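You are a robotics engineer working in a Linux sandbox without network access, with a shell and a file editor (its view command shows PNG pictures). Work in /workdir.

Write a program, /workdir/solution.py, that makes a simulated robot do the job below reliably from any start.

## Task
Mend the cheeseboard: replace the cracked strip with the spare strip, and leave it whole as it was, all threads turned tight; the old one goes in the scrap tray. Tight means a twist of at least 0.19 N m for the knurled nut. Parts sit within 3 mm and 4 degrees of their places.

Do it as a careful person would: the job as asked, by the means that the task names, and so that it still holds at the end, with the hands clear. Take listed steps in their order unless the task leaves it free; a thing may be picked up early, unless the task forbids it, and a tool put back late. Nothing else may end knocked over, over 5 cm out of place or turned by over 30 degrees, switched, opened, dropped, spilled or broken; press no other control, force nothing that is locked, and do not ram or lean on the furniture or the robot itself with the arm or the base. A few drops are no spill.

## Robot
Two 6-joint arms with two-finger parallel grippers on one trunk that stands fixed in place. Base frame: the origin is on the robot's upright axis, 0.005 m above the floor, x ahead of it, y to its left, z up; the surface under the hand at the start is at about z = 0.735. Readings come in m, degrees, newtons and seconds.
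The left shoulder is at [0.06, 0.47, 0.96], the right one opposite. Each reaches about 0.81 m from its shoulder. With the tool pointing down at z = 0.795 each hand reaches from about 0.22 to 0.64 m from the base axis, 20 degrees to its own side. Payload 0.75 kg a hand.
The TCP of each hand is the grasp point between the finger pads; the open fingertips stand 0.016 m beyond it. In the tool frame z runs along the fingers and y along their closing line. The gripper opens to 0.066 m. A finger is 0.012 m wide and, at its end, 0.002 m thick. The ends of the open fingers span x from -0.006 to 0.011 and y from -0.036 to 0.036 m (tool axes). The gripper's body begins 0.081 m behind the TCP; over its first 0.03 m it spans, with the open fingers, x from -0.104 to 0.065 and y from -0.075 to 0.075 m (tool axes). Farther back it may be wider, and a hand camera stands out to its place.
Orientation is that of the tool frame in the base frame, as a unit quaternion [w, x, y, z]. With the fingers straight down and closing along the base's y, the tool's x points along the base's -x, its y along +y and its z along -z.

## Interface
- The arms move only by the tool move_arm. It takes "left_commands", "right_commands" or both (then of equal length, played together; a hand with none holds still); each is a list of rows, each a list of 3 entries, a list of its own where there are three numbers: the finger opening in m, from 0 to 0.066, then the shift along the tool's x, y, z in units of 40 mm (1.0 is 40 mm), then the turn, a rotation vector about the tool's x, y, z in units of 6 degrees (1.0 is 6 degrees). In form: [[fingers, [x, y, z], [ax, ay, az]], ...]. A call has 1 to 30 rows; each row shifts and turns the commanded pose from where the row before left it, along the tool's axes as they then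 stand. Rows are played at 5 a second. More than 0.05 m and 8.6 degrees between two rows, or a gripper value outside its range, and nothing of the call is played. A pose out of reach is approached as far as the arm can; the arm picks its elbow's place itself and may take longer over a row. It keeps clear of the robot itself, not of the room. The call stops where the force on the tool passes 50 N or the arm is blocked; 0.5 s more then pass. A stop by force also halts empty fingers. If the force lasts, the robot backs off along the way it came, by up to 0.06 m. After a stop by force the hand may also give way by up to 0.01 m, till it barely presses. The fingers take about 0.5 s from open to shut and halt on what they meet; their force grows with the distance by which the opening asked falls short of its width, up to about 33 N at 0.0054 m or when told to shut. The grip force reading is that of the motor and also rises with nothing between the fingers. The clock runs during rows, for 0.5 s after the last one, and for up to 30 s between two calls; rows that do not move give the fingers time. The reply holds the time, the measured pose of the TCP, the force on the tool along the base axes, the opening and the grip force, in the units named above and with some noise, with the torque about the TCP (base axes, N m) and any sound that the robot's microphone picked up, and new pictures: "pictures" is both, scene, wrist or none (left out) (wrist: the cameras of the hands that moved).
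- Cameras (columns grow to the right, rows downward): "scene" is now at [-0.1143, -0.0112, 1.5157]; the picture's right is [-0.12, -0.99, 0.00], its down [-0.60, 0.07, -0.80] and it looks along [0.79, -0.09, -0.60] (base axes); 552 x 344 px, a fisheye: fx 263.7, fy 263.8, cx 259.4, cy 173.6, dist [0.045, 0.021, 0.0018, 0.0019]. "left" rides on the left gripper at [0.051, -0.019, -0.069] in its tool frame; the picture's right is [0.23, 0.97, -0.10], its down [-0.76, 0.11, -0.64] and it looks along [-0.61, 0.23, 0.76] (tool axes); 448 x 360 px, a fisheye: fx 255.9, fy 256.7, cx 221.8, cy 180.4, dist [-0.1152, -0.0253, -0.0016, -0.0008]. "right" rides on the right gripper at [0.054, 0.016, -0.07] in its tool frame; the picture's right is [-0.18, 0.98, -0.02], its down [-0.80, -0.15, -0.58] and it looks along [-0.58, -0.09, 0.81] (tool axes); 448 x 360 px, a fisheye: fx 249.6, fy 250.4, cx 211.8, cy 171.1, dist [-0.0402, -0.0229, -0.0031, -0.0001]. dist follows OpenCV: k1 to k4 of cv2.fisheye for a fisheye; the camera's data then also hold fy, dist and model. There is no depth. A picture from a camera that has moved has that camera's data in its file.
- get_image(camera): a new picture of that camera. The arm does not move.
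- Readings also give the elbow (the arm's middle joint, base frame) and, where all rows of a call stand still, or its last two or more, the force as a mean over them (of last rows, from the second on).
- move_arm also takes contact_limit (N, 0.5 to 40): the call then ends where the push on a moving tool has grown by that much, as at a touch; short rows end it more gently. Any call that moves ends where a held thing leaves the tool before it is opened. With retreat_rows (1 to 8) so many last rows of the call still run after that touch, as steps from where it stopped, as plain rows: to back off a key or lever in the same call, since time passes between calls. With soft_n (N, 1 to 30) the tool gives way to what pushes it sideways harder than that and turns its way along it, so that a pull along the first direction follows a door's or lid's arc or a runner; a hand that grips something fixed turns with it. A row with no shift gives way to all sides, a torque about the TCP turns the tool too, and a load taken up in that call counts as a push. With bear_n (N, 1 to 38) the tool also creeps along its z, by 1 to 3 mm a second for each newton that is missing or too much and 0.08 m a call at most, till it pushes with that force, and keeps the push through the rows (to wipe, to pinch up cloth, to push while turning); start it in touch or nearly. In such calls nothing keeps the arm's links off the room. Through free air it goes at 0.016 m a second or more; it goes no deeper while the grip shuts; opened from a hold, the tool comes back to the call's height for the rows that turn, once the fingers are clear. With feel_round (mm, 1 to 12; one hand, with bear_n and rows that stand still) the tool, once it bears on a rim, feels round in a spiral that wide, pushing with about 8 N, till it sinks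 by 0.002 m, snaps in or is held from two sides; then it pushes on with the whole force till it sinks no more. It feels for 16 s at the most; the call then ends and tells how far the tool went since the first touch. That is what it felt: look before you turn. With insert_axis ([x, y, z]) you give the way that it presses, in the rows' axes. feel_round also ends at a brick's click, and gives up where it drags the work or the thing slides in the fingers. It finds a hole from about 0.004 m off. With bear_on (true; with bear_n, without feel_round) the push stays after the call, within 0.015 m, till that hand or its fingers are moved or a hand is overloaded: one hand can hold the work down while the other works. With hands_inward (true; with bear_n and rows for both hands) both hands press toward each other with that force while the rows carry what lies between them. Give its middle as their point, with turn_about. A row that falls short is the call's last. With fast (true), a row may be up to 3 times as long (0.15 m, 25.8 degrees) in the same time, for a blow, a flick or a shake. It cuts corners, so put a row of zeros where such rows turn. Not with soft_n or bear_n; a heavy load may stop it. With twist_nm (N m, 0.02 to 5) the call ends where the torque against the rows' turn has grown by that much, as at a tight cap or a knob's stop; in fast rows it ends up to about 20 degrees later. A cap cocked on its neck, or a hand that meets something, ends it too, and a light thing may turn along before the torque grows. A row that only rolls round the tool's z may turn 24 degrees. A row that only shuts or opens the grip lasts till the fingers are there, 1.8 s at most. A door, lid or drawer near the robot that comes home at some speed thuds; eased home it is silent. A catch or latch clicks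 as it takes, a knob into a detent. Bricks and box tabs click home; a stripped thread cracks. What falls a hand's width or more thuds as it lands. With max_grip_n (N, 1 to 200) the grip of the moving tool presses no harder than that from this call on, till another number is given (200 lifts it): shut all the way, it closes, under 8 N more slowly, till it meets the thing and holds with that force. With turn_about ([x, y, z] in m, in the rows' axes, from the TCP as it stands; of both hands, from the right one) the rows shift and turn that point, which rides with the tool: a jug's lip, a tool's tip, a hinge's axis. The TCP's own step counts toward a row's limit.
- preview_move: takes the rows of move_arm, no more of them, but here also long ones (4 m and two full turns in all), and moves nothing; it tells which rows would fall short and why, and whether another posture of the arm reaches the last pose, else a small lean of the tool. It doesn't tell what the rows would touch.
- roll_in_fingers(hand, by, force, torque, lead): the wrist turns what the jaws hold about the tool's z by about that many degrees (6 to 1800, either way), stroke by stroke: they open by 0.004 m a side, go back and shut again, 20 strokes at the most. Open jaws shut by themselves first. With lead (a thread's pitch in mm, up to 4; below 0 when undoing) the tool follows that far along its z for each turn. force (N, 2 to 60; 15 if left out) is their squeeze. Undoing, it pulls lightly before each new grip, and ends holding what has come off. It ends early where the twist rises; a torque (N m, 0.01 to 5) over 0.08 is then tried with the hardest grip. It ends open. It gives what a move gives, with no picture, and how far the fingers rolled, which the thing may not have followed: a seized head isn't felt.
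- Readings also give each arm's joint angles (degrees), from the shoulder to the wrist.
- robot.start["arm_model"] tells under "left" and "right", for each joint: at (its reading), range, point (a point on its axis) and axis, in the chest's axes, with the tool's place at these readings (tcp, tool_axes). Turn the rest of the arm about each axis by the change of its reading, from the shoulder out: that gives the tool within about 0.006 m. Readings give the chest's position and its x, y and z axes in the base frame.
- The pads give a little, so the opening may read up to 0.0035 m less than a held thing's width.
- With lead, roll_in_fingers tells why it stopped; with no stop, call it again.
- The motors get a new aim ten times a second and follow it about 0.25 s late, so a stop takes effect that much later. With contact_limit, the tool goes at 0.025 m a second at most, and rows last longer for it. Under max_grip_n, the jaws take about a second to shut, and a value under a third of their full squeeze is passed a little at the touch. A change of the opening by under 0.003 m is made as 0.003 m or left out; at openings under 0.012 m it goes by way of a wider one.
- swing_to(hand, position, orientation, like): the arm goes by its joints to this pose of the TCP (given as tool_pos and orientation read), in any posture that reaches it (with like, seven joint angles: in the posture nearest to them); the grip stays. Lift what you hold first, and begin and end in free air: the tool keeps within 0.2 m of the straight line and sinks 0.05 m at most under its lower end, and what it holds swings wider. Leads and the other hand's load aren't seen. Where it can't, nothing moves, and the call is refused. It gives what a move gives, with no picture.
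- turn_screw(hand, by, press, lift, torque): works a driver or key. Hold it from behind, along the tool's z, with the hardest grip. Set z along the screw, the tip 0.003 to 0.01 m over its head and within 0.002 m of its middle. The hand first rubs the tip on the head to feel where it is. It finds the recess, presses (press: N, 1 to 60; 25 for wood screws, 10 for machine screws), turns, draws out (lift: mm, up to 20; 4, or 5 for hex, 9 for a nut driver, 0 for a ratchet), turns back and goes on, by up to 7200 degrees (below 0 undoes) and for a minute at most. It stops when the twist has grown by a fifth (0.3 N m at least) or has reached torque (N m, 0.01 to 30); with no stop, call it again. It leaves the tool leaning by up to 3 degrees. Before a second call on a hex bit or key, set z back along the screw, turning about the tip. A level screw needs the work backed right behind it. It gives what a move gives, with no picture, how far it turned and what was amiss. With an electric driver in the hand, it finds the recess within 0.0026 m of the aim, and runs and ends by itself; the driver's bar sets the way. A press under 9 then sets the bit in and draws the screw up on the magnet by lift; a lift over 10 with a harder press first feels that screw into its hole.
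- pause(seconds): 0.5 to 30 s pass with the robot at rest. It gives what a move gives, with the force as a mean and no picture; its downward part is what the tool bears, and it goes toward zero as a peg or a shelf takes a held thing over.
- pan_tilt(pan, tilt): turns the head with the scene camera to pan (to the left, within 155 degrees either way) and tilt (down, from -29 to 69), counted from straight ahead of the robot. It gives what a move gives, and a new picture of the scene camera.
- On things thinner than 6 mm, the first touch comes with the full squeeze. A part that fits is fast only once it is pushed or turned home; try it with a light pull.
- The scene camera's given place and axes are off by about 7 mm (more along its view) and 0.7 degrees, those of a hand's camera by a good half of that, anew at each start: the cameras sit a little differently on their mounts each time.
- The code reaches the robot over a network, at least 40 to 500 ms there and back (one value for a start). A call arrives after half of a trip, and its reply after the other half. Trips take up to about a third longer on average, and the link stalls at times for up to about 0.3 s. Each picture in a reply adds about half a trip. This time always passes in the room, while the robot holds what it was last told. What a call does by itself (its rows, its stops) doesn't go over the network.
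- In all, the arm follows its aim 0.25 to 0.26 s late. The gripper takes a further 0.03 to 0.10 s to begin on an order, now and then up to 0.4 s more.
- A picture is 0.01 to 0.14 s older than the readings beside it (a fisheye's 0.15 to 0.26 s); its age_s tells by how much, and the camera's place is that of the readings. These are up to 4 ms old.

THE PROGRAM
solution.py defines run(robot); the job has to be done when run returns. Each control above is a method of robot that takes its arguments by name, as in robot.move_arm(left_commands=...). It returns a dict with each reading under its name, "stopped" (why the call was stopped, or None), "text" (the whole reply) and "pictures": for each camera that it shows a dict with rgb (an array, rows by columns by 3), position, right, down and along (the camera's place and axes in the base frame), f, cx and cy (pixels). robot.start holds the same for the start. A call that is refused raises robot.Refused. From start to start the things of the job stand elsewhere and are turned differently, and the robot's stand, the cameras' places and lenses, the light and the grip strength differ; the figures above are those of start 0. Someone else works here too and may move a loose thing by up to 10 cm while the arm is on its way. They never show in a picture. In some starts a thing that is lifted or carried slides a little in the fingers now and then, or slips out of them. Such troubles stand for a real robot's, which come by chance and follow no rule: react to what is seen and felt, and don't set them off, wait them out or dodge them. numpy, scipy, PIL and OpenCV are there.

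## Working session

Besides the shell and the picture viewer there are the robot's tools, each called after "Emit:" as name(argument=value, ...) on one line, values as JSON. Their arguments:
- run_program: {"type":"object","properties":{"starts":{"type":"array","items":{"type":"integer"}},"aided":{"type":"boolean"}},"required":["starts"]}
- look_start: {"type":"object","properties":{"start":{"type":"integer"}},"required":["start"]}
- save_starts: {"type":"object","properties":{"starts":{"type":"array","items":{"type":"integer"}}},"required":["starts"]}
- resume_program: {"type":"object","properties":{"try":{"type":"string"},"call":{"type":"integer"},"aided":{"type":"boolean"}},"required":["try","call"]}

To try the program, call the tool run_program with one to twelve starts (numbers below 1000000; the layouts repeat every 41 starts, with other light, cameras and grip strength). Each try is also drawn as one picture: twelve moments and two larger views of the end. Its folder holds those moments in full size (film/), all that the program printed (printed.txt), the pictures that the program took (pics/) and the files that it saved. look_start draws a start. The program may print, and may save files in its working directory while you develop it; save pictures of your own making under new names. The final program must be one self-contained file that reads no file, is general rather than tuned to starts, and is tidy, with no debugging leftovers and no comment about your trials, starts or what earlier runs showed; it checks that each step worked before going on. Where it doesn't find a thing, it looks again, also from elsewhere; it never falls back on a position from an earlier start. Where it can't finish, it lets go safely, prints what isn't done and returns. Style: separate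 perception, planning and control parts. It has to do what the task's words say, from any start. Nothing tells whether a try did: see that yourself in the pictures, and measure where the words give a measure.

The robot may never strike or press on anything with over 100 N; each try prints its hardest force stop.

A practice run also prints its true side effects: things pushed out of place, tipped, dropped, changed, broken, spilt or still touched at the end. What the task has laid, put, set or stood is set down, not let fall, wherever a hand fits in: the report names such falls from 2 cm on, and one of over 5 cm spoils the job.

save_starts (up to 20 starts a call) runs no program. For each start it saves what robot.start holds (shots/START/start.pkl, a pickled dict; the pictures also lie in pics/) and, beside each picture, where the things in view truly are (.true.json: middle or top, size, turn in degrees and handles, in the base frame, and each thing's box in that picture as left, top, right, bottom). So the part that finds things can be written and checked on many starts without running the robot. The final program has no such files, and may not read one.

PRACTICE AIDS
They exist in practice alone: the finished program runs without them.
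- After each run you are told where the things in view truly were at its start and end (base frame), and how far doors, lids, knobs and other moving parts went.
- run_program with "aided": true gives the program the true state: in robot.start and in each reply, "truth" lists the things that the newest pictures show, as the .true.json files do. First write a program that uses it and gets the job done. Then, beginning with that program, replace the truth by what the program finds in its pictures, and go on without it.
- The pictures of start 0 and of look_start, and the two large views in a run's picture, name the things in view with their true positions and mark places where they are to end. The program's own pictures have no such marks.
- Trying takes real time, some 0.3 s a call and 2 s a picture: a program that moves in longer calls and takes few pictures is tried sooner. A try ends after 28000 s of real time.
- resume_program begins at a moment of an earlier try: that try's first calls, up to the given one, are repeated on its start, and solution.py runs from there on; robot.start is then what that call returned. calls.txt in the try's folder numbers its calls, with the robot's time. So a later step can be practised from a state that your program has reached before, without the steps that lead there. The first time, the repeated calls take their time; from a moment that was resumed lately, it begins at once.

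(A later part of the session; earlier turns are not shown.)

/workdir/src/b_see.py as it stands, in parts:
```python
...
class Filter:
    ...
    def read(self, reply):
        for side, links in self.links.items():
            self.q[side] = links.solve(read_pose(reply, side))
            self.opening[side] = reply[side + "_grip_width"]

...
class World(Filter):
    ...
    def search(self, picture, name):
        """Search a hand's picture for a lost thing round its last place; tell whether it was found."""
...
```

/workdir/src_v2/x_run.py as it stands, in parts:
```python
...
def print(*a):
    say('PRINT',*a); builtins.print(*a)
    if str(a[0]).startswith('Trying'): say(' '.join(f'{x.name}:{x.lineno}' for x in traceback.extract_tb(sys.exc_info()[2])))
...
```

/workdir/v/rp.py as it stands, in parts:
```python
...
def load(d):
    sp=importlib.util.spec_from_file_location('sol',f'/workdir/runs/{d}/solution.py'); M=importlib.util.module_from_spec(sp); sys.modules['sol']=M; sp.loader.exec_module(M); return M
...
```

```bash
cd /workdir && cat > v/mv.py <<'E'
import pickle,sys,glob,numpy as np
sys.path.insert(0,'/workdir/src')
from a_geo import *
np.set_printoptions(precision=0,suppress=True)
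for d in sorted(sum([glob.glob(f'/workdir/runs/{a}*') for a in sys.argv[1:]],[])):
    try: log=pickle.load(open(f'{d}/log.pkl','rb'))
    except Exception: continue
    last={}; print(d.split('/')[-1],len(log))
    for n,(f,k,r) in enumerate(log):
        if not r.get('pictures'): continue
        cur={}
        for t in r.get('truth') or []:
            if 'centre' in t and t['centre'][2]<.785 and t['name'] not in('padauk board strip',): cur.setdefault(t['name'],[]).append((np.array(t['centre']),t['yaw'],n))
        tools=[np.array(r[s+'_tool_pos']) for s in('left','right')]; held=[r[s+'_grip_width']<.03 for s in('left','right')]
        for name,l in cur.items():
            for c,y,_ in l:
                if any(h and np.linalg.norm((c-t)[:2])<.06 for h,t in zip(held,tools)) and 'tray' not in name and 'repair' not in name and 'cradle' not in name: 
                    last[name]=[e for e in last.get(name,[]) if np.linalg.norm(e[0]-c)>.02]; continue
                old=last.setdefault(name,[])
                if old:
                    i=int(np.argmin([np.linalg.norm(c-e[0]) for e in old])); e=old[i]; dd=np.linalg.norm(c-e[0])
                    if dd<.11:
                        if dd>.008: print('    ',e[2],n,name,'moved',(c-e[0])*1000,'|%.0f|'%(dd*1000),'yaw',y-e[1],'hand off',[round(np.linalg.norm(t-e[0])*1000) for t in tools],held)
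                        del old[i]
                old.append((c,y,n))
E
python3 v/mv.py 02 | cut -c1-170
```

```text
020_start1 85
020_start4 91
021_start12 17
021_start20 17
021_start35 17
021_start9 21
022_start4 601
     191 191 knurled nut moved [-54.  -3.   0.] |54| yaw -68.0 hand off [91, 825] [False, False]
     191 193 knurled nut moved [54.  3.  0.] |54| yaw 68.0 hand off [481, 815] [False, False]
     193 193 knurled nut moved [-54.  -3.   0.] |54| yaw -68.0 hand off [479, 825] [False, False]
     193 195 knurled nut moved [54.  3.  0.] |54| yaw 68.0 hand off [452, 815] [False, False]
     195 195 knurled nut moved [-54.  -3.   0.] |54| yaw -68.0 hand off [451, 825] [False, False]
     195 199 knurled nut moved [54.  3.  0.] |54| yaw 68.0 hand off [480, 815] [True, False]
     199 199 knurled nut moved [-54.  -3.   0.] |54| yaw -68.0 hand off [478, 825] [True, False]
     199 201 knurled nut moved [54.  3.  0.] |54| yaw 68.0 hand off [182, 815] [True, False]
     201 201 knurled nut moved [-54.  -3.   0.] |54| yaw -68.0 hand off [172, 825] [True, False]
     201 207 knurled nut moved [54.  3.  0.] |54| yaw 68.0 hand off [320, 815] [False, False]
     207 207 knurled nut moved [-54.  -3.   0.] |54| yaw -68.0 hand off [315, 825] [False, False]
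     207 209 knurled nut moved [54.  3.  0.] |54| yaw 68.0 hand off [182, 815] [False, False]
     209 209 knurled nut moved [-54.  -3.   0.] |54| yaw -68.0 hand off [172, 825] [False, False]
     209 211 knurled nut moved [54.  3.  0.] |54| yaw 68.0 hand off [158, 815] [False, False]
     211 211 knurled nut moved [-54.  -3.   0.] |54| yaw -68.0 hand off [146, 825] [False, False]
     211 213 knurled nut moved [54.  3.  0.] |54| yaw 68.0 hand off [144, 815] [False, False]
     213 213 knurled nut moved [-54.  -3.   0.] |54| yaw -68.0 hand off [132, 825] [False, False]
     213 216 knurled nut moved [54.  3.  0.] |54| yaw 68.0 hand off [147, 815] [True, False]
     216 216 knurled nut moved [-54.  -3.   0.] |54| yaw -68.0 hand off [135, 825] [True, False]
     216 218 knurled nut moved [54.  3.  0.] |54| yaw 68.0 hand off [167, 815] [True, False]
     218 218 knurled nut moved [-54.  -3.   0.] |54| yaw -68.0 hand off [156, 825] [True, False]
     218 225 knurled nut moved [54.  3.  0.] |54| yaw 68.0 hand off [169, 815] [False, False]
     225 225 knurled nut moved [-54.  -3.   0.] |54| yaw -68.0 hand off [157, 825] [False, False]
     225 227 knurled nut moved [54.  3.  0.] |54| yaw 68.0 hand off [471, 815] [False, False]
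     227 227 knurled nut moved [-54.  -3.   0.] |54| yaw -68.0 hand off [470, 825] [False, False]
     227 229 knurled nut moved [54.  3.  0.] |54| yaw 68.0 hand off [433, 815] [False, False]
     229 229 knurled nut moved [-54.  -3.   0.] |54| yaw -68.0 hand off [432, 825] [False, False]
     229 233 knurled nut moved [54.  3.  0.] |54| yaw 68.0 hand off [469, 815] [True, False]
     233 233 knurled nut moved [-54.  -3.   0.] |54| yaw -68.0 hand off [468, 825] [True, False]
     233 235 knurled nut moved [54.  3.  0.] |54| yaw 68.0 hand off [160, 815] [True, False]
     235 235 knurled nut moved [-54.  -3.   0.] |54| yaw -68.0 hand off [178, 825] [True, False]
     235 243 knurled nut moved [54.  3.  0.] |54| yaw 68.0 hand off [157, 815] [False, False]
     243 243 knurled nut moved [-54.  -3.   0.] |54| yaw -68.0 hand off [176, 825] [False, False]
     243 245 knurled nut moved [54.  3.  0.] |54| yaw 68.0 hand off [478, 815] [False, False]
     245 245 knurled nut moved [-54.  -3.   0.] |54| yaw -68.0 hand off [477, 825] [False, False]
     245 247 knurled nut moved [54.  3.  0.] |54| yaw 68.0 hand off [423, 815] [False, False]
     247 247 knurled nut moved [-54.  -3.   0.] |54| yaw -68.0 hand off [421, 825] [False, False]
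     247 251 knurled nut moved [54.  3.  0.] |54| yaw 68.0 hand off [477, 815] [True, False]
     251 251 knurled nut moved [-54.  -3.   0.] |54| yaw -68.0 hand off [476, 825] [True, False]
     251 253 knurled nut moved [54.  3.  0.] |54| yaw 68.0 hand off [404, 815] [True, False]
     253 253 knurled nut moved [-54.  -3.   0.] |54| yaw -68.0 hand off [417, 825] [True, False]
     253 261 knurled nut moved [54.  3.  0.] |54| yaw 68.0 hand off [404, 815] [False, False]
     261 261 knurled nut moved [-54.  -3.   0.] |54| yaw -68.0 hand off [417, 825] [False, False]
     261 264 knurled nut moved [54.  3.  0.] |54| yaw 68.0 hand off [389, 434] [False, False]
     264 264 knurled nut moved [-54.  -3.   0.] |54| yaw -68.0 hand off [405, 446] [False, False]
     264 266 knurled nut moved [54.  3.  0.] |54| yaw 68.0 hand off [389, 429] [False, False]
     266 266 knurled nut moved [-54.  -3.   0.] |54| yaw -68.0 hand off [405, 441] [False, False]
     266 268 knurled nut moved [54.  3.  0.] |54| yaw 68.0 hand off [389, 426] [False, False]
     268 268 knurled nut moved [-54.  -3.   0.] |54| yaw -68.0 hand off [405, 438] [False, False]
     268 271 knurled nut moved [54.  3.  0.] |54| yaw 68.0 hand off [389, 428] [False, True]
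     271 271 knurled nut moved [-54.  -3.   0.] |54| yaw -68.0 hand off [405, 440] [False, True]
     271 273 knurled nut moved [54.  3.  0.] |54| yaw 68.0 hand off [389, 754] [False, True]
     273 273 knurled nut moved [-54.  -3.   0.] |54| yaw -68.0 hand off [405, 758] [False, True]
     273 281 knurled nut moved [54.  3.  0.] |54| yaw 68.0 hand off [389, 754] [False, False]
     281 281 knurled nut moved [-54.  -3.   0.] |54| yaw -68.0 hand off [405, 757] [False, False]
     281 284 knurled nut moved [54.  3.  0.] |54| yaw 68.0 hand off [200, 816] [False, False]
     284 284 knurled nut moved [-54.  -3.   0.] |54| yaw -68.0 hand off [174, 825] [False, False]
     284 286 knurled nut moved [54.  3.  0.] |54| yaw 68.0 hand off [181, 816] [False, False]
     286 286 knurled nut moved [-54.  -3.   0.] |54| yaw -68.0 hand off [151, 825] [False, False]
     286 288 knurled nut moved [54.  3.  0.] |54| yaw 68.0 hand off [169, 816] [False, False]
     288 288 knurled nut moved [-54.  -3.   0.] |54| yaw -68.0 hand off [138, 825] [False, False]
     288 291 knurled nut moved [54.  3.  0.] |54| yaw 68.0 hand off [171, 816] [True, False]
     291 291 knurled nut moved [-54.  -3.   0.] |54| yaw -68.0 hand off [140, 826] [True, False]
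     291 293 knurled nut moved [54.  3.  0.] |54| yaw 68.0 hand off [481, 816] [True, False]
     293 293 knurled nut moved [-54.  -3.   0.] |54| yaw -68.0 hand off [482, 826] [True, False]
     293 296 knurled nut moved [54.  3.  0.] |54| yaw 68.0 hand off [472, 816] [True, False]
     296 296 knurled nut moved [-54.  -3.   0.] |54| yaw -68.0 hand off [471, 826] [True, False]
     296 298 knurled nut moved [54.  3.  0.] |54| yaw 68.0 hand off [472, 816] [True, False]
     298 298 knurled nut moved [-54.  -3.   0.] |54| yaw -68.0 hand off [471, 826] [True, False]
     298 300 knurled nut moved [54.  3.  0.] |54| yaw 68.0 hand off [473, 816] [True, False]
     300 300 knurled nut moved [-54.  -3.   0.] |54| yaw -68.0 hand off [472, 825] [True, False]
     300 302 knurled nut moved [54.  3.  0.] |54| yaw 68.0 hand off [472, 816] [True, False]
     302 302 knurled nut moved [-54.  -3.   0.] |54| yaw -68.0 hand off [471, 825] [True, False]
     302 304 knurled nut moved [54.  3.  0.] |54| yaw 68.0 hand off [469, 816] [True, False]
     304 304 knurled nut moved [-54.  -3.   0.] |54| yaw -68.0 hand off [468, 825] [True, False]
     304 306 knurled nut moved [54.  3.  0.] |54| yaw 68.0 hand off [425, 816] [True, False]
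     306 306 knurled nut moved [-54.  -3.   0.] |54| yaw -68.0 hand off [423, 825] [True, False]
     306 314 knurled nut moved [54.  3.  0.] |54| yaw 68.0 hand off [470, 816] [False, False]
     314 314 knurled nut moved [-54.  -3.   0.] |54| yaw -68.0 hand off [469, 825] [False, False]
     314 316 knurled nut moved [54.  3.  0.] |54| yaw 68.0 hand off [171, 816] [False, False]
     316 316 knurled nut moved [-54.  -3.   0.] |54| yaw -68.0 hand off [187, 825] [False, False]
     316 318 knurled nut moved [54.  3.  0.] |54| yaw 68.0 hand off [152, 816] [False, False]
     318 318 knurled nut moved [-54.  -3.   0.] |54| yaw -68.0 hand off [170, 825] [False, False]
     318 320 knurled nut moved [54.  3.  0.] |54| yaw 68.0 hand off [140, 816] [False, False]
     320 320 knurled nut moved [-54.  -3.   0.] |54| yaw -68.0 hand off [160, 825] [False, False]
     320 323 knurled nut moved [54.  3.  0.] |54| yaw 68.0 hand off [142, 816] [True, False]
     323 323 knurled nut moved [-54.  -3.   0.] |54| yaw -68.0 hand off [162, 825] [True, False]
     323 325 knurled nut moved [54.  3.  0.] |54| yaw 68.0 hand off [467, 816] [True, False]
     325 325 knurled nut moved [-54.  -3.   0.] |54| yaw -68.0 hand off [468, 826] [True, False]
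     325 328 knurled nut moved [54.  3.  0.] |54| yaw 68.0 hand off [466, 816] [True, False]
     328 328 knurled nut moved [-54.  -3.   0.] |54| yaw -68.0 hand off [465, 826] [True, False]
     328 330 knurled nut moved [54.  3.  0.] |54| yaw 68.0 hand off [465, 816] [True, False]
     330 330 knurled nut moved [-54.  -3.   0.] |54| yaw -68.0 hand off [464, 826] [True, False]
     330 332 knurled nut moved [54.  3.  0.] |54| yaw 68.0 hand off [466, 816] [True, False]
     332 332 knurled nut moved [-54.  -3.   0.] |54| yaw -68.0 hand off [465, 825] [True, False]
     332 334 knurled nut moved [54.  3.  0.] |54| yaw 68.0 hand off [460, 816] [True, False]
     334 334 knurled nut moved [-54.  -3.   0.] |54| yaw -68.0 hand off [459, 825] [True, False]
     334 336 knurled nut moved [54.  3.  0.] |54| yaw 68.0 hand off [433, 816] [True, False]
     336 336 knurled nut moved [-54.  -3.   0.] |54| yaw -68.0 hand off [432, 825] [True, False]
     336 342 knurled nut moved [54.  3.  0.] |54| yaw 68.0 hand off [465, 816] [False, False]
     342 342 knurled nut moved [-54.  -3.   0.] |54| yaw -68.0 hand off [464, 825] [False, False]
     342 344 knurled nut moved [54.  3.  0.] |54| yaw 68.0 hand off [197, 816] [False, False]
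     344 344 knurled nut moved [-54.  -3.   0.] |54| yaw -68.0 hand off [187, 825] [False, False]
     344 346 knurled nut moved [54.  3.  0.] |54| yaw 68.0 hand off [174, 816] [False, False]
     346 346 knurled nut moved [-54.  -3.   0.] |54| yaw -68.0 hand off [162, 825] [False, False]
     346 348 knurled nut moved [54.  3.  0.] |54| yaw 68.0 hand off [161, 816] [False, False]
     348 348 knurled nut moved [-54.  -3.   0.] |54| yaw -68.0 hand off [149, 825] [False, False]
     348 351 knurled nut moved [54.  3.  0.] |54| yaw 68.0 hand off [161, 816] [True, False]
     351 351 knurled nut moved [-54.  -3.   0.] |54| yaw -68.0 hand off [150, 825] [True, False]
     351 353 knurled nut moved [54.  3.  0.] |54| yaw 68.0 hand off [484, 816] [True, False]
     353 353 knurled nut moved [-54.  -3.   0.] |54| yaw -68.0 hand off [486, 825] [True, False]
     353 356 knurled nut moved [54.  3.  0.] |54| yaw 68.0 hand off [477, 816] [True, False]
     356 356 knurled nut moved [-54.  -3.   0.] |54| yaw -68.0 hand off [476, 826] [True, False]
     356 358 knurled nut moved [54.  3.  0.] |54| yaw 68.0 hand off [478, 816] [True, False]
     358 358 knurled nut moved [-54.  -3.   0.] |54| yaw -68.0 hand off [477, 826] [True, False]
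     358 360 knurled nut moved [54.  3.  0.] |54| yaw 68.0 hand off [475, 816] [True, False]
     360 360 knurled nut moved [-54.  -3.   0.] |54| yaw -68.0 hand off [474, 826] [True, False]
     360 362 knurled nut moved [54.  3.  0.] |54| yaw 68.0 hand off [453, 816] [True, False]
     362 362 knurled nut moved [-54.  -3.   0.] |54| yaw -68.0 hand off [452, 826] [True, False]
     362 369 knurled nut moved [54.  3.  0.] |54| yaw 68.0 hand off [478, 816] [False, False]
     369 369 knurled nut moved [-54.  -3.   0.] |54| yaw -68.0 hand off [477, 826] [False, False]
     369 371 knurled nut moved [54.  3.  0.] |54| yaw 68.0 hand off [110, 816] [False, False]
     371 371 knurled nut moved [-54.  -3.   0.] |54| yaw -68.0 hand off [92, 826] [False, False]
     371 373 knurled nut moved [54.  3.  0.] |54| yaw 68.0 hand off [78, 816] [False, False]
     373 373 knurled nut moved [-54.  -3.   0.] |54| yaw -68.0 hand off [52, 826] [False, False]
     373 375 knurled nut moved [54.  3.  0.] |54| yaw 68.0 hand off [60, 816] [False, False]
     375 375 knurled nut moved [-54.  -3.   0.] |54| yaw -68.0 hand off [16, 826] [False, False]
022_start5 588
     180 180 knurled nut moved [-41.   3.   0.] |41| yaw 14.0 hand off [78, 911] [False, False]
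     180 182 knurled nut moved [41. -3.  0.] |41| yaw -14.0 hand off [485, 907] [False, False]
     182 182 knurled nut moved [-41.   3.   0.] |41| yaw 14.0 hand off [483, 911] [False, False]
     182 184 knurled nut moved [41. -3.  0.] |41| yaw -14.0 hand off [444, 907] [False, False]
     184 184 knurled nut moved [-41.   3.   0.] |41| yaw 14.0 hand off [442, 911] [False, False]
     184 189 knurled nut moved [41. -3.  0.] |41| yaw -14.0 hand off [479, 907] [True, False]
     189 189 knurled nut moved [-41.   3.   0.] |41| yaw 14.0 hand off [477, 911] [True, False]
     189 191 knurled nut moved [41. -3.  0.] |41| yaw -14.0 hand off [167, 908] [True, False]
     191 191 knurled nut moved [-41.   3.   0.] |41| yaw 14.0 hand off [169, 911] [True, False]
     191 199 knurled nut moved [41. -3.  0.] |41| yaw -14.0 hand off [167, 908] [False, False]
     199 199 knurled nut moved [-41.   3.   0.] |41| yaw 14.0 hand off [169, 911] [False, False]
     199 201 knurled nut moved [41. -3.  0.] |41| yaw -14.0 hand off [468, 908] [False, False]
     201 201 knurled nut moved [-41.   3.   0.] |41| yaw 14.0 hand off [466, 911] [False, False]
     201 203 knurled nut moved [41. -3.  0.] |41| yaw -14.0 hand off [434, 908] [False, False]
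     203 203 knurled nut moved [-41.   3.   0.] |41| yaw 14.0 hand off [431, 911] [False, False]
     203 208 knurled nut moved [41. -3.  0.] |41| yaw -14.0 hand off [468, 908] [True, False]
     208 208 knurled nut moved [-41.   3.   0.] |41| yaw 14.0 hand off [466, 911] [True, False]
     208 210 knurled nut moved [41. -3.  0.] |41| yaw -14.0 hand off [146, 908] [True, False]
     210 210 knurled nut moved [-41.   3.   0.] |41| yaw 14.0 hand off [166, 911] [True, False]
     210 218 knurled nut moved [41. -3.  0.] |41| yaw -14.0 hand off [143, 908] [False, False]
     218 218 knurled nut moved [-41.   3.   0.] |41| yaw 14.0 hand off [164, 911] [False, False]
     218 220 knurled nut moved [41. -3.  0.] |41| yaw -14.0 hand off [471, 908] [False, False]
     220 220 knurled nut moved [-41.   3.   0.] |41| yaw 14.0 hand off [469, 911] [False, False]
     220 222 knurled nut moved [41. -3.  0.] |41| yaw -14.0 hand off [426, 908] [False, False]
     222 222 knurled nut moved [-41.   3.   0.] |41| yaw 14.0 hand off [423, 911] [False, False]
     222 227 knurled nut moved [41. -3.  0.] |41| yaw -14.0 hand off [475, 908] [True, False]
     227 227 knurled nut moved [-41.   3.   0.] |41| yaw 14.0 hand off [472, 911] [True, False]
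     227 229 knurled nut moved [41. -3.  0.] |41| yaw -14.0 hand off [491, 908] [True, False]
     229 229 knurled nut moved [-41.   3.   0.] |41| yaw 14.0 hand off [499, 911] [True, False]
< truncated lines 165-4941 >
...52| yaw 40.0 hand off [455, 860] [True, False]
     419 421 knurled nut moved [51. -8.  0.] |52| yaw -40.0 hand off [472, 861] [True, False]
     421 421 knurled nut moved [-51.   8.   0.] |52| yaw 40.0 hand off [458, 860] [True, False]
     421 423 knurled nut moved [51. -8.  0.] |52| yaw -40.0 hand off [470, 861] [True, False]
     423 423 knurled nut moved [-51.   8.   0.] |52| yaw 40.0 hand off [456, 860] [True, False]
     423 425 knurled nut moved [51. -8.  0.] |52| yaw -40.0 hand off [470, 861] [True, False]
     425 425 knurled nut moved [-51.   8.   0.] |52| yaw 40.0 hand off [456, 860] [True, False]
     425 427 knurled nut moved [51. -8.  0.] |52| yaw -40.0 hand off [469, 861] [True, False]
     427 427 knurled nut moved [-51.   8.   0.] |52| yaw 40.0 hand off [455, 860] [True, False]
     427 430 knurled nut moved [51. -8.  0.] |52| yaw -40.0 hand off [503, 861] [True, False]
     430 430 knurled nut moved [-51.   8.   0.] |52| yaw 40.0 hand off [493, 860] [True, False]
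     430 433 knurled nut moved [51. -8.  0.] |52| yaw -40.0 hand off [467, 861] [True, False]
     433 433 knurled nut moved [-51.   8.   0.] |52| yaw 40.0 hand off [453, 860] [True, False]
     433 435 knurled nut moved [51. -8.  0.] |52| yaw -40.0 hand off [469, 861] [True, False]
     435 435 knurled nut moved [-51.   8.   0.] |52| yaw 40.0 hand off [456, 860] [True, False]
     435 437 knurled nut moved [51. -8.  0.] |52| yaw -40.0 hand off [467, 861] [True, False]
     437 437 knurled nut moved [-51.   8.   0.] |52| yaw 40.0 hand off [453, 860] [True, False]
     437 439 knurled nut moved [51. -8.  0.] |52| yaw -40.0 hand off [469, 861] [True, False]
     439 439 knurled nut moved [-51.   8.   0.] |52| yaw 40.0 hand off [455, 860] [True, False]
     439 441 knurled nut moved [51. -8.  0.] |52| yaw -40.0 hand off [468, 861] [True, False]
     441 441 knurled nut moved [-51.   8.   0.] |52| yaw 40.0 hand off [454, 860] [True, False]
     441 443 knurled nut moved [51. -8.  0.] |52| yaw -40.0 hand off [467, 861] [True, False]
     443 443 knurled nut moved [-51.   8.   0.] |52| yaw 40.0 hand off [454, 860] [True, False]
     443 445 knurled nut moved [51. -8.  0.] |52| yaw -40.0 hand off [465, 861] [True, False]
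     445 445 knurled nut moved [-51.   8.   0.] |52| yaw 40.0 hand off [451, 860] [True, False]
     445 453 knurled nut moved [51. -8.  0.] |52| yaw -40.0 hand off [443, 861] [True, False]
     453 453 knurled nut moved [-51.   8.   0.] |52| yaw 40.0 hand off [429, 860] [True, False]
     453 460 knurled nut moved [51. -8.  0.] |52| yaw -40.0 hand off [468, 861] [False, False]
     460 460 knurled nut moved [-51.   8.   0.] |52| yaw 40.0 hand off [455, 860] [False, False]
     460 463 knurled nut moved [51. -8.  0.] |52| yaw -40.0 hand off [200, 861] [False, False]
     463 463 knurled nut moved [-51.   8.   0.] |52| yaw 40.0 hand off [188, 860] [False, False]
     463 466 knurled nut moved [51. -8.  0.] |52| yaw -40.0 hand off [179, 861] [False, False]
     466 466 knurled nut moved [-51.   8.   0.] |52| yaw 40.0 hand off [165, 860] [False, False]
     466 468 knurled nut moved [51. -8.  0.] |52| yaw -40.0 hand off [168, 861] [False, False]
     468 468 knurled nut moved [-51.   8.   0.] |52| yaw 40.0 hand off [154, 860] [False, False]
     468 471 knurled nut moved [51. -8.  0.] |52| yaw -40.0 hand off [172, 861] [True, False]
     471 471 knurled nut moved [-51.   8.   0.] |52| yaw 40.0 hand off [158, 860] [True, False]
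     471 474 knurled nut moved [51. -8.  0.] |52| yaw -40.0 hand off [511, 861] [True, False]
     474 474 knurled nut moved [-51.   8.   0.] |52| yaw 40.0 hand off [501, 860] [True, False]
     474 477 knurled nut moved [51. -8.  0.] |52| yaw -40.0 hand off [477, 861] [True, False]
     477 477 knurled nut moved [-51.   8.   0.] |52| yaw 40.0 hand off [463, 860] [True, False]
     477 479 knurled nut moved [51. -8.  0.] |52| yaw -40.0 hand off [480, 861] [True, False]
     479 479 knurled nut moved [-51.   8.   0.] |52| yaw 40.0 hand off [466, 860] [True, False]
     479 481 knurled nut moved [51. -8.  0.] |52| yaw -40.0 hand off [474, 861] [True, False]
     481 481 knurled nut moved [-51.   8.   0.] |52| yaw 40.0 hand off [461, 860] [True, False]
     481 486 knurled nut moved [51. -8.  0.] |52| yaw -40.0 hand off [457, 861] [True, False]
     486 486 knurled nut moved [-51.   8.   0.] |52| yaw 40.0 hand off [444, 860] [True, False]
     486 493 knurled nut moved [51. -8.  0.] |52| yaw -40.0 hand off [474, 861] [False, False]
     493 493 knurled nut moved [-51.   8.   0.] |52| yaw 40.0 hand off [461, 860] [False, False]
     493 496 knurled nut moved [51. -8.  0.] |52| yaw -40.0 hand off [105, 861] [False, False]
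     496 496 knurled nut moved [-51.   8.   0.] |52| yaw 40.0 hand off [90, 860] [False, False]
     496 499 knurled nut moved [51. -8.  0.] |52| yaw -40.0 hand off [74, 861] [False, False]
     499 499 knurled nut moved [-51.   8.   0.] |52| yaw 40.0 hand off [50, 860] [False, False]
     499 501 knurled nut moved [51. -8.  0.] |52| yaw -40.0 hand off [56, 861] [False, False]
     501 501 knurled nut moved [-51.   8.   0.] |52| yaw 40.0 hand off [15, 860] [False, False]
028_start82 537
     318 318 knurled nut moved [-53.  -3.   0.] |53| yaw 24.0 hand off [88, 891] [False, False]
     318 321 knurled nut moved [53.  3.  0.] |53| yaw -24.0 hand off [473, 877] [False, False]
     321 321 knurled nut moved [-53.  -3.   0.] |53| yaw 24.0 hand off [471, 891] [False, False]
     321 323 knurled nut moved [53.  3.  0.] |53| yaw -24.0 hand off [443, 877] [False, False]
     323 323 knurled nut moved [-53.  -3.   0.] |53| yaw 24.0 hand off [441, 891] [False, False]
     323 327 knurled nut moved [53.  3.  0.] |53| yaw -24.0 hand off [471, 877] [True, False]
     327 327 knurled nut moved [-53.  -3.   0.] |53| yaw 24.0 hand off [469, 891] [True, False]
     327 330 knurled nut moved [53.  3.  0.] |53| yaw -24.0 hand off [190, 877] [True, False]
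     330 330 knurled nut moved [-53.  -3.   0.] |53| yaw 24.0 hand off [182, 891] [True, False]
     330 337 knurled nut moved [53.  3.  0.] |53| yaw -24.0 hand off [190, 877] [False, False]
     337 337 knurled nut moved [-53.  -3.   0.] |53| yaw 24.0 hand off [181, 891] [False, False]
     337 340 knurled nut moved [53.  3.  0.] |53| yaw -24.0 hand off [462, 877] [False, False]
     340 340 knurled nut moved [-53.  -3.   0.] |53| yaw 24.0 hand off [460, 891] [False, False]
     340 342 knurled nut moved [53.  3.  0.] |53| yaw -24.0 hand off [424, 877] [False, False]
     342 342 knurled nut moved [-53.  -3.   0.] |53| yaw 24.0 hand off [422, 891] [False, False]
     342 347 knurled nut moved [53.  3.  0.] |53| yaw -24.0 hand off [454, 877] [True, False]
     347 347 knurled nut moved [-53.  -3.   0.] |53| yaw 24.0 hand off [453, 891] [True, False]
     347 350 knurled nut moved [53.  3.  0.] |53| yaw -24.0 hand off [152, 877] [True, False]
     350 350 knurled nut moved [-53.  -3.   0.] |53| yaw 24.0 hand off [163, 891] [True, False]
     350 357 knurled nut moved [53.  3.  0.] |53| yaw -24.0 hand off [150, 877] [False, False]
     357 357 knurled nut moved [-53.  -3.   0.] |53| yaw 24.0 hand off [161, 891] [False, False]
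     357 360 knurled nut moved [53.  3.  0.] |53| yaw -24.0 hand off [468, 877] [False, False]
     360 360 knurled nut moved [-53.  -3.   0.] |53| yaw 24.0 hand off [466, 891] [False, False]
     360 362 knurled nut moved [53.  3.  0.] |53| yaw -24.0 hand off [418, 877] [False, False]
     362 362 knurled nut moved [-53.  -3.   0.] |53| yaw 24.0 hand off [416, 891] [False, False]
     362 366 knurled nut moved [53.  3.  0.] |53| yaw -24.0 hand off [464, 877] [True, False]
     366 366 knurled nut moved [-53.  -3.   0.] |53| yaw 24.0 hand off [463, 891] [True, False]
     366 369 knurled nut moved [53.  3.  0.] |53| yaw -24.0 hand off [424, 877] [True, False]
     369 369 knurled nut moved [-53.  -3.   0.] |53| yaw 24.0 hand off [436, 891] [True, False]
     369 376 knurled nut moved [53.  3.  0.] |53| yaw -24.0 hand off [423, 877] [False, False]
     376 376 knurled nut moved [-53.  -3.   0.] |53| yaw 24.0 hand off [434, 891] [False, False]
     376 381 knurled nut moved [53.  3.  0.] |53| yaw -24.0 hand off [439, 451] [False, False]
     381 381 knurled nut moved [-53.  -3.   0.] |53| yaw 24.0 hand off [463, 462] [False, False]
     381 384 knurled nut moved [53.  3.  0.] |53| yaw -24.0 hand off [439, 443] [False, False]
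     384 384 knurled nut moved [-53.  -3.   0.] |53| yaw 24.0 hand off [463, 454] [False, False]
     384 388 knurled nut moved [53.  3.  0.] |53| yaw -24.0 hand off [439, 441] [False, False]
     388 388 knurled nut moved [-53.  -3.   0.] |53| yaw 24.0 hand off [463, 452] [False, False]
     388 391 knurled nut moved [53.  3.  0.] |53| yaw -24.0 hand off [439, 443] [False, True]
     391 391 knurled nut moved [-53.  -3.   0.] |53| yaw 24.0 hand off [463, 455] [False, True]
     391 394 knurled nut moved [53.  3.  0.] |53| yaw -24.0 hand off [439, 709] [False, True]
     394 394 knurled nut moved [-53.  -3.   0.] |53| yaw 24.0 hand off [463, 719] [False, True]
     394 401 knurled nut moved [53.  3.  0.] |53| yaw -24.0 hand off [439, 706] [False, False]
     401 401 knurled nut moved [-53.  -3.   0.] |53| yaw 24.0 hand off [463, 716] [False, False]
     401 406 knurled nut moved [53.  3.  0.] |53| yaw -24.0 hand off [191, 876] [False, False]
     406 406 knurled nut moved [-53.  -3.   0.] |53| yaw 24.0 hand off [166, 890] [False, False]
     406 409 knurled nut moved [53.  3.  0.] |53| yaw -24.0 hand off [172, 876] [False, False]
     409 409 knurled nut moved [-53.  -3.   0.] |53| yaw 24.0 hand off [144, 890] [False, False]
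     409 411 knurled nut moved [53.  3.  0.] |53| yaw -24.0 hand off [163, 876] [False, False]
     411 411 knurled nut moved [-53.  -3.   0.] |53| yaw 24.0 hand off [132, 890] [False, False]
     411 414 maple board strip moved [47. 14.  0.] |49| yaw -8.0 hand off [128, 760] [True, False]
     411 414 knurled nut moved [53.  3.  0.] |53| yaw -24.0 hand off [166, 876] [True, False]
     414 414 knurled nut moved [-53.  -3.   0.] |53| yaw 24.0 hand off [136, 890] [True, False]
     414 417 knurled nut moved [53.  3.  0.] |53| yaw -24.0 hand off [497, 876] [True, False]
     417 417 knurled nut moved [-53.  -3.   0.] |53| yaw 24.0 hand off [499, 890] [True, False]
     417 420 knurled nut moved [53.  3.  0.] |53| yaw -24.0 hand off [459, 876] [True, False]
     420 420 knurled nut moved [-53.  -3.   0.] |53| yaw 24.0 hand off [458, 890] [True, False]
     420 422 knurled nut moved [53.  3.  0.] |53| yaw -24.0 hand off [462, 876] [True, False]
     422 422 knurled nut moved [-53.  -3.   0.] |53| yaw 24.0 hand off [461, 890] [True, False]
     422 424 knurled nut moved [53.  3.  0.] |53| yaw -24.0 hand off [461, 876] [True, False]
     424 424 knurled nut moved [-53.  -3.   0.] |53| yaw 24.0 hand off [459, 890] [True, False]
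     424 426 knurled nut moved [53.  3.  0.] |53| yaw -24.0 hand off [457, 876] [True, False]
     426 426 knurled nut moved [-53.  -3.   0.] |53| yaw 24.0 hand off [455, 890] [True, False]
     426 437 knurled nut moved [53.  3.  0.] |53| yaw -24.0 hand off [421, 876] [True, False]
     437 437 knurled nut moved [-53.  -3.   0.] |53| yaw 24.0 hand off [419, 890] [True, False]
     437 443 knurled nut moved [53.  3.  0.] |53| yaw -24.0 hand off [460, 876] [False, False]
     443 443 knurled nut moved [-53.  -3.   0.] |53| yaw 24.0 hand off [458, 890] [False, False]
     443 446 knurled nut moved [53.  3.  0.] |53| yaw -24.0 hand off [163, 876] [False, False]
     446 446 knurled nut moved [-53.  -3.   0.] |53| yaw 24.0 hand off [173, 890] [False, False]
     446 451 knurled nut moved [53.  3.  0.] |53| yaw -24.0 hand off [317, 876] [False, False]
     451 451 knurled nut moved [-53.  -3.   0.] |53| yaw 24.0 hand off [322, 890] [False, False]
     451 454 knurled nut moved [53.  3.  0.] |53| yaw -24.0 hand off [259, 876] [False, False]
     454 454 knurled nut moved [-53.  -3.   0.] |53| yaw 24.0 hand off [282, 890] [False, False]
     454 457 knurled nut moved [53.  3.  0.] |53| yaw -24.0 hand off [206, 876] [False, False]
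     457 457 knurled nut moved [-53.  -3.   0.] |53| yaw 24.0 hand off [251, 890] [False, False]
     457 463 knurled nut moved [53.  3.  0.] |53| yaw -24.0 hand off [345, 876] [False, False]
     463 463 knurled nut moved [-53.  -3.   0.] |53| yaw 24.0 hand off [374, 890] [False, False]
     463 466 knurled nut moved [53.  3.  0.] |53| yaw -24.0 hand off [313, 876] [False, False]
     466 466 knurled nut moved [-53.  -3.   0.] |53| yaw 24.0 hand off [346, 890] [False, False]
     466 469 knurled nut moved [53.  3.  0.] |53| yaw -24.0 hand off [242, 876] [False, False]
     469 469 knurled nut moved [-53.  -3.   0.] |53| yaw 24.0 hand off [288, 890] [False, False]
     469 475 knurled nut moved [53.  3.  0.] |53| yaw -24.0 hand off [352, 876] [False, False]
     475 475 knurled nut moved [-53.  -3.   0.] |53| yaw 24.0 hand off [384, 890] [False, False]
     475 478 knurled nut moved [53.  3.  0.] |53| yaw -24.0 hand off [312, 876] [False, False]
     478 478 knurled nut moved [-53.  -3.   0.] |53| yaw 24.0 hand off [346, 890] [False, False]
     478 481 knurled nut moved [53.  3.  0.] |53| yaw -24.0 hand off [242, 876] [False, False]
     481 481 knurled nut moved [-53.  -3.   0.] |53| yaw 24.0 hand off [288, 890] [False, False]
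     481 484 knurled nut moved [53.  3.  0.] |53| yaw -24.0 hand off [225, 876] [False, False]
     484 484 knurled nut moved [-53.  -3.   0.] |53| yaw 24.0 hand off [274, 890] [False, False]
     484 490 knurled nut moved [53.  3.  0.] |53| yaw -24.0 hand off [225, 876] [False, False]
     490 490 knurled nut moved [-53.  -3.   0.] |53| yaw 24.0 hand off [273, 890] [False, False]
     490 499 knurled nut moved [53.  3.  0.] |53| yaw -24.0 hand off [237, 876] [False, False]
     499 499 knurled nut moved [-53.  -3.   0.] |53| yaw 24.0 hand off [284, 890] [False, False]
     499 502 knurled nut moved [53.  3.  0.] |53| yaw -24.0 hand off [226, 876] [False, False]
     502 502 knurled nut moved [-53.  -3.   0.] |53| yaw 24.0 hand off [274, 890] [False, False]
     502 512 knurled nut moved [53.  3.  0.] |53| yaw -24.0 hand off [226, 876] [False, False]
     512 512 knurled nut moved [-53.  -3.   0.] |53| yaw 24.0 hand off [274, 890] [False, False]
     512 521 knurled nut moved [53.  3.  0.] |53| yaw -24.0 hand off [238, 876] [False, False]
     521 521 knurled nut moved [-53.  -3.   0.] |53| yaw 24.0 hand off [285, 890] [False, False]
     521 524 knurled nut moved [53.  3.  0.] |53| yaw -24.0 hand off [226, 876] [False, False]
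     524 524 knurled nut moved [-53.  -3.   0.] |53| yaw 24.0 hand off [274, 890] [False, False]
     524 534 knurled nut moved [53.  3.  0.] |53| yaw -24.0 hand off [225, 876] [False, False]
     534 534 knurled nut moved [-53.  -3.   0.] |53| yaw 24.0 hand off [273, 890] [False, False]
028_start91 345
```

```bash
cd /workdir && python3 - <<'E'
s=open('v/mv.py').read()
s=s.replace("if old:\n","if old and not(name=='knurled nut' and len(old)<len(l)):\n").replace(",'hand off',[round(np.linalg.norm(t-e[0])*1000) for t in tools],held)",")").replace("last={}; print(d.split('/')[-1],len(log))","last={}").replace("print('    ',e[2]","print(d.split('/')[-1],e[2]")
open('v/mv.py','w').write(s)
E
python3 v/mv.py 02 | cut -c1-110 | head -40; ls -d runs/02[2-8]* | wc -l
```

```text
022_start5 314 316 maple board strip moved [-29.  -6.   0.] |30| yaw 1.0
023_start51 193 204 knurled nut moved [-64.  -5.   0.] |64| yaw -107.0
023_start52 165 172 knurled nut moved [-58.  -3.   0.] |58| yaw -192.0
023_start52 278 280 maple board strip moved [-41.  73.   0.] |84| yaw 0.0
023_start54 294 302 knurled nut moved [-57.  -7.   0.] |57| yaw 149.0
023_start9 145 155 knurled nut moved [-60. -10.   0.] |61| yaw -49.0
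025_start51 214 222 knurled nut moved [-57.  -5.   0.] |57| yaw -93.0
025_start51 324 326 maple board strip moved [65. 15.  0.] |67| yaw 1.0
025_start61 207 214 knurled nut moved [-51.   4.   0.] |51| yaw -103.0
025_start61 467 474 board cradle moved [16.  1.  0.] |16| yaw 15.0
025_start62 399 401 knurled nut moved [-89. -13.   0.] |90| yaw 4.0
025_start65 222 230 knurled nut moved [-55.  -2.   0.] |55| yaw -264.0
025_start65 337 339 maple board strip moved [-34.  57.   0.] |66| yaw 1.0
025_start76 391 401 board cradle moved [13.  2.  0.] |13| yaw 14.0
025_start78 172 180 knurled nut moved [-54.   8.   0.] |55| yaw -176.0
025_start9 612 683 handle strip moved [-1. 49.  0.] |49| yaw 0.0
025_start9 690 749 handle strip moved [  2. -48.   0.] |48| yaw 0.0
027_start41 636 639 knurled nut moved [  0. -60.   0.] |60| yaw 64.0
027_start41 636 639 knurled nut moved [-50.  -2.   0.] |50| yaw -64.0
027_start45 221 229 knurled nut moved [-60.  -1.   0.] |60| yaw -87.0
027_start61 485 494 board cradle moved [15.  1.  0.] |15| yaw 16.0
027_start78 399 402 knurled nut moved [-13. -75.   0.] |76| yaw 230.0
027_start78 399 402 knurled nut moved [-47.   8.   0.] |48| yaw -228.0
028_start102 278 285 knurled nut moved [-67.  -3.   0.] |67| yaw -51.0
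028_start102 347 350 cracked strip moved [-67.  11.   0.] |68| yaw 1.0
028_start106 432 435 spare strip moved [  2. -31.   0.] |31| yaw 0.0
028_start82 311 318 knurled nut moved [-51.  -3.   0.] |51| yaw 24.0
028_start82 411 414 maple board strip moved [47. 14.  0.] |49| yaw -8.0
48
```

```bash
cd /workdir && cat runs/02[4-8]*/out.txt | grep 'find ' | python3 -c "
import sys,re,collections,numpy as np
D=collections.defaultdict(list)
for l in sys.stdin:
    m=re.match(r'\s*find (\w+) (.*?) (True|False)',l); s=re.search(r'support ([\d.]+)',l)
    D[(m[1]=='scene',m[2])].append(float(s[1]) if s else 0)
for k,v in sorted(D.items()): v=np.sort(v); print(k,len(v),v[:9],np.median(v))
"; python3 - <<'E'
import cv2,numpy as np
d='/workdir/runs/028_start82/'
ims=[cv2.resize(cv2.imread(d+f'o{n}.jpg'),(672,540)) for n in (451,454)]
cv2.imwrite('/workdir/v/m.jpg',np.hstack(ims))
E
```

```text
(False, 'cracked') 2 [0.54 0.71] 0.625
(False, 'cradle') 33 [0.58 0.59 0.62 0.62 0.63 0.64 0.64 0.64 0.66] 0.69
(False, 'far nut') 3 [0.81 0.81 0.83] 0.81
(False, 'handle') 1 [0.59] 0.59
(False, 'maple') 8 [0.   0.   0.   0.36 0.37 0.42 0.71 0.85] 0.365
(False, 'mat') 28 [0.48 0.48 0.49 0.54 0.56 0.57 0.57 0.59 0.59] 0.63
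(False, 'near nut') 3 [0.73 0.83 0.85] 0.83
(False, 'spare') 29 [0.6  0.61 0.63 0.63 0.64 0.64 0.64 0.65 0.68] 0.69
(False, 'tray') 28 [0.82 0.85 0.86 0.86 0.87 0.87 0.87 0.87 0.87] 0.88
(True, 'cradle') 28 [0.5  0.5  0.51 0.52 0.52 0.52 0.53 0.53 0.54] 0.56
(True, 'spare') 28 [0.48 0.5  0.52 0.52 0.52 0.52 0.52 0.53 0.53] 0.56
(True, 'tray') 28 [0.72 0.72 0.74 0.75 0.76 0.77 0.77 0.82 0.82] 0.86
```

View /workdir/v/m.jpg

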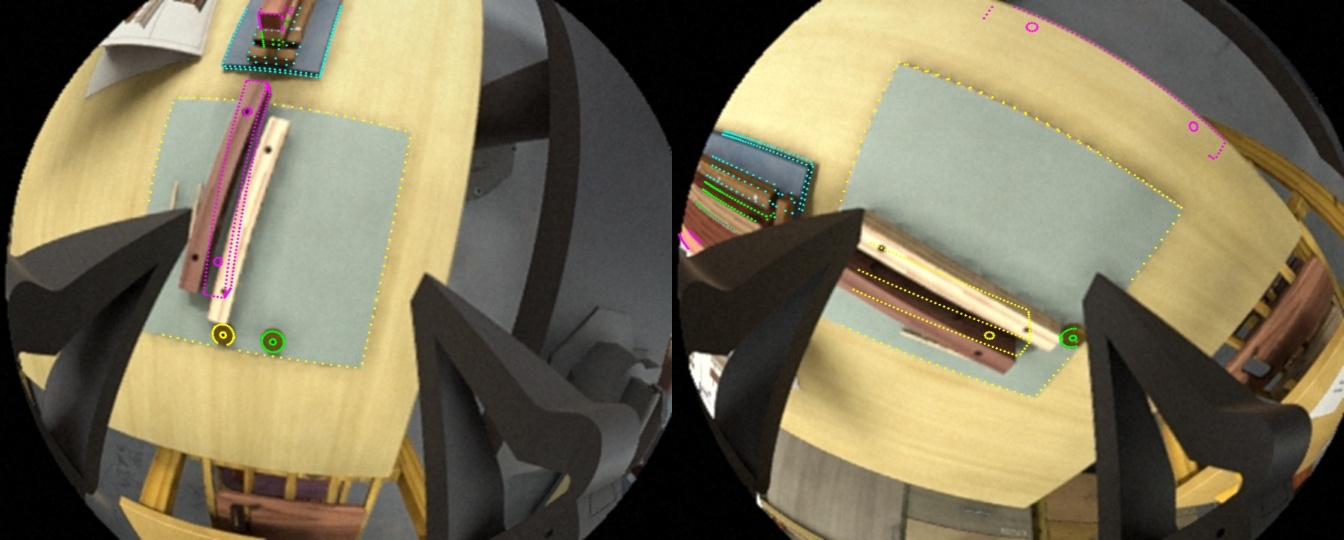

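```bash
cd /workdir && ls runs/028_start118/film | tail -4; python3 - <<'E'
import cv2,numpy as np,glob,pickle
f=sorted(glob.glob('/workdir/runs/028_start118/film/*')); print([cv2.imread(x).shape for x in f[-3:]])
log=pickle.load(open('/workdir/runs/028_start118/log.pkl','rb'))
print([t for t in log[0][2]['truth'] if t['name'] in('handle strip','knurled nut')][:2])
sc=log[1][2]['pictures'].get('scene') or [r['pictures']['scene'] for f,k,r in log[1:] if 'scene' in r['pictures']][0]
a=sc['rgb'][...,::-1]; t=[t for f,k,r in log[1:] if 'scene' in r['pictures'] for t in r['truth'] if t['name']=='handle strip'][0]; print(t)
r=[r['pictures']['right']['rgb'][...,::-1] for f,k,r in log[1:] if 'right' in r['pictures']]
cv2.imwrite('/workdir/v/m.jpg',np.hstack([cv2.resize(a[90:220,190:330],(700,650),interpolation=cv2.INTER_CUBIC),cv2.resize(r[2],(809,650),interpolation=cv2.INTER_CUBIC)]))
E
```

```text
08_963s.png
09_1127s.png
10_1389s.png
11_1576s.png
[(400, 640, 3), (400, 640, 3), (400, 640, 3)]
[{'name': 'handle strip', 'centre': [0.482, 0.09, 0.904], 'size': [0.219, 0.022, 0.044], 'yaw': -94.0, 'tilt': 0, 'foot_top_z': [0.882, 0.925]}, {'name': 'knurled nut', 'centre': [0.487, 0.165, 0.933], 'size': [0.025, 0.025, 0.015], 'yaw': -94.0, 'tilt': 0, 'foot_top_z': [0.925, 0.94]}]
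{'name': 'handle strip', 'centre': [0.482, 0.09, 0.904], 'size': [0.219, 0.022, 0.044], 'yaw': -94.0, 'tilt': 0, 'foot_top_z': [0.882, 0.925]}
```

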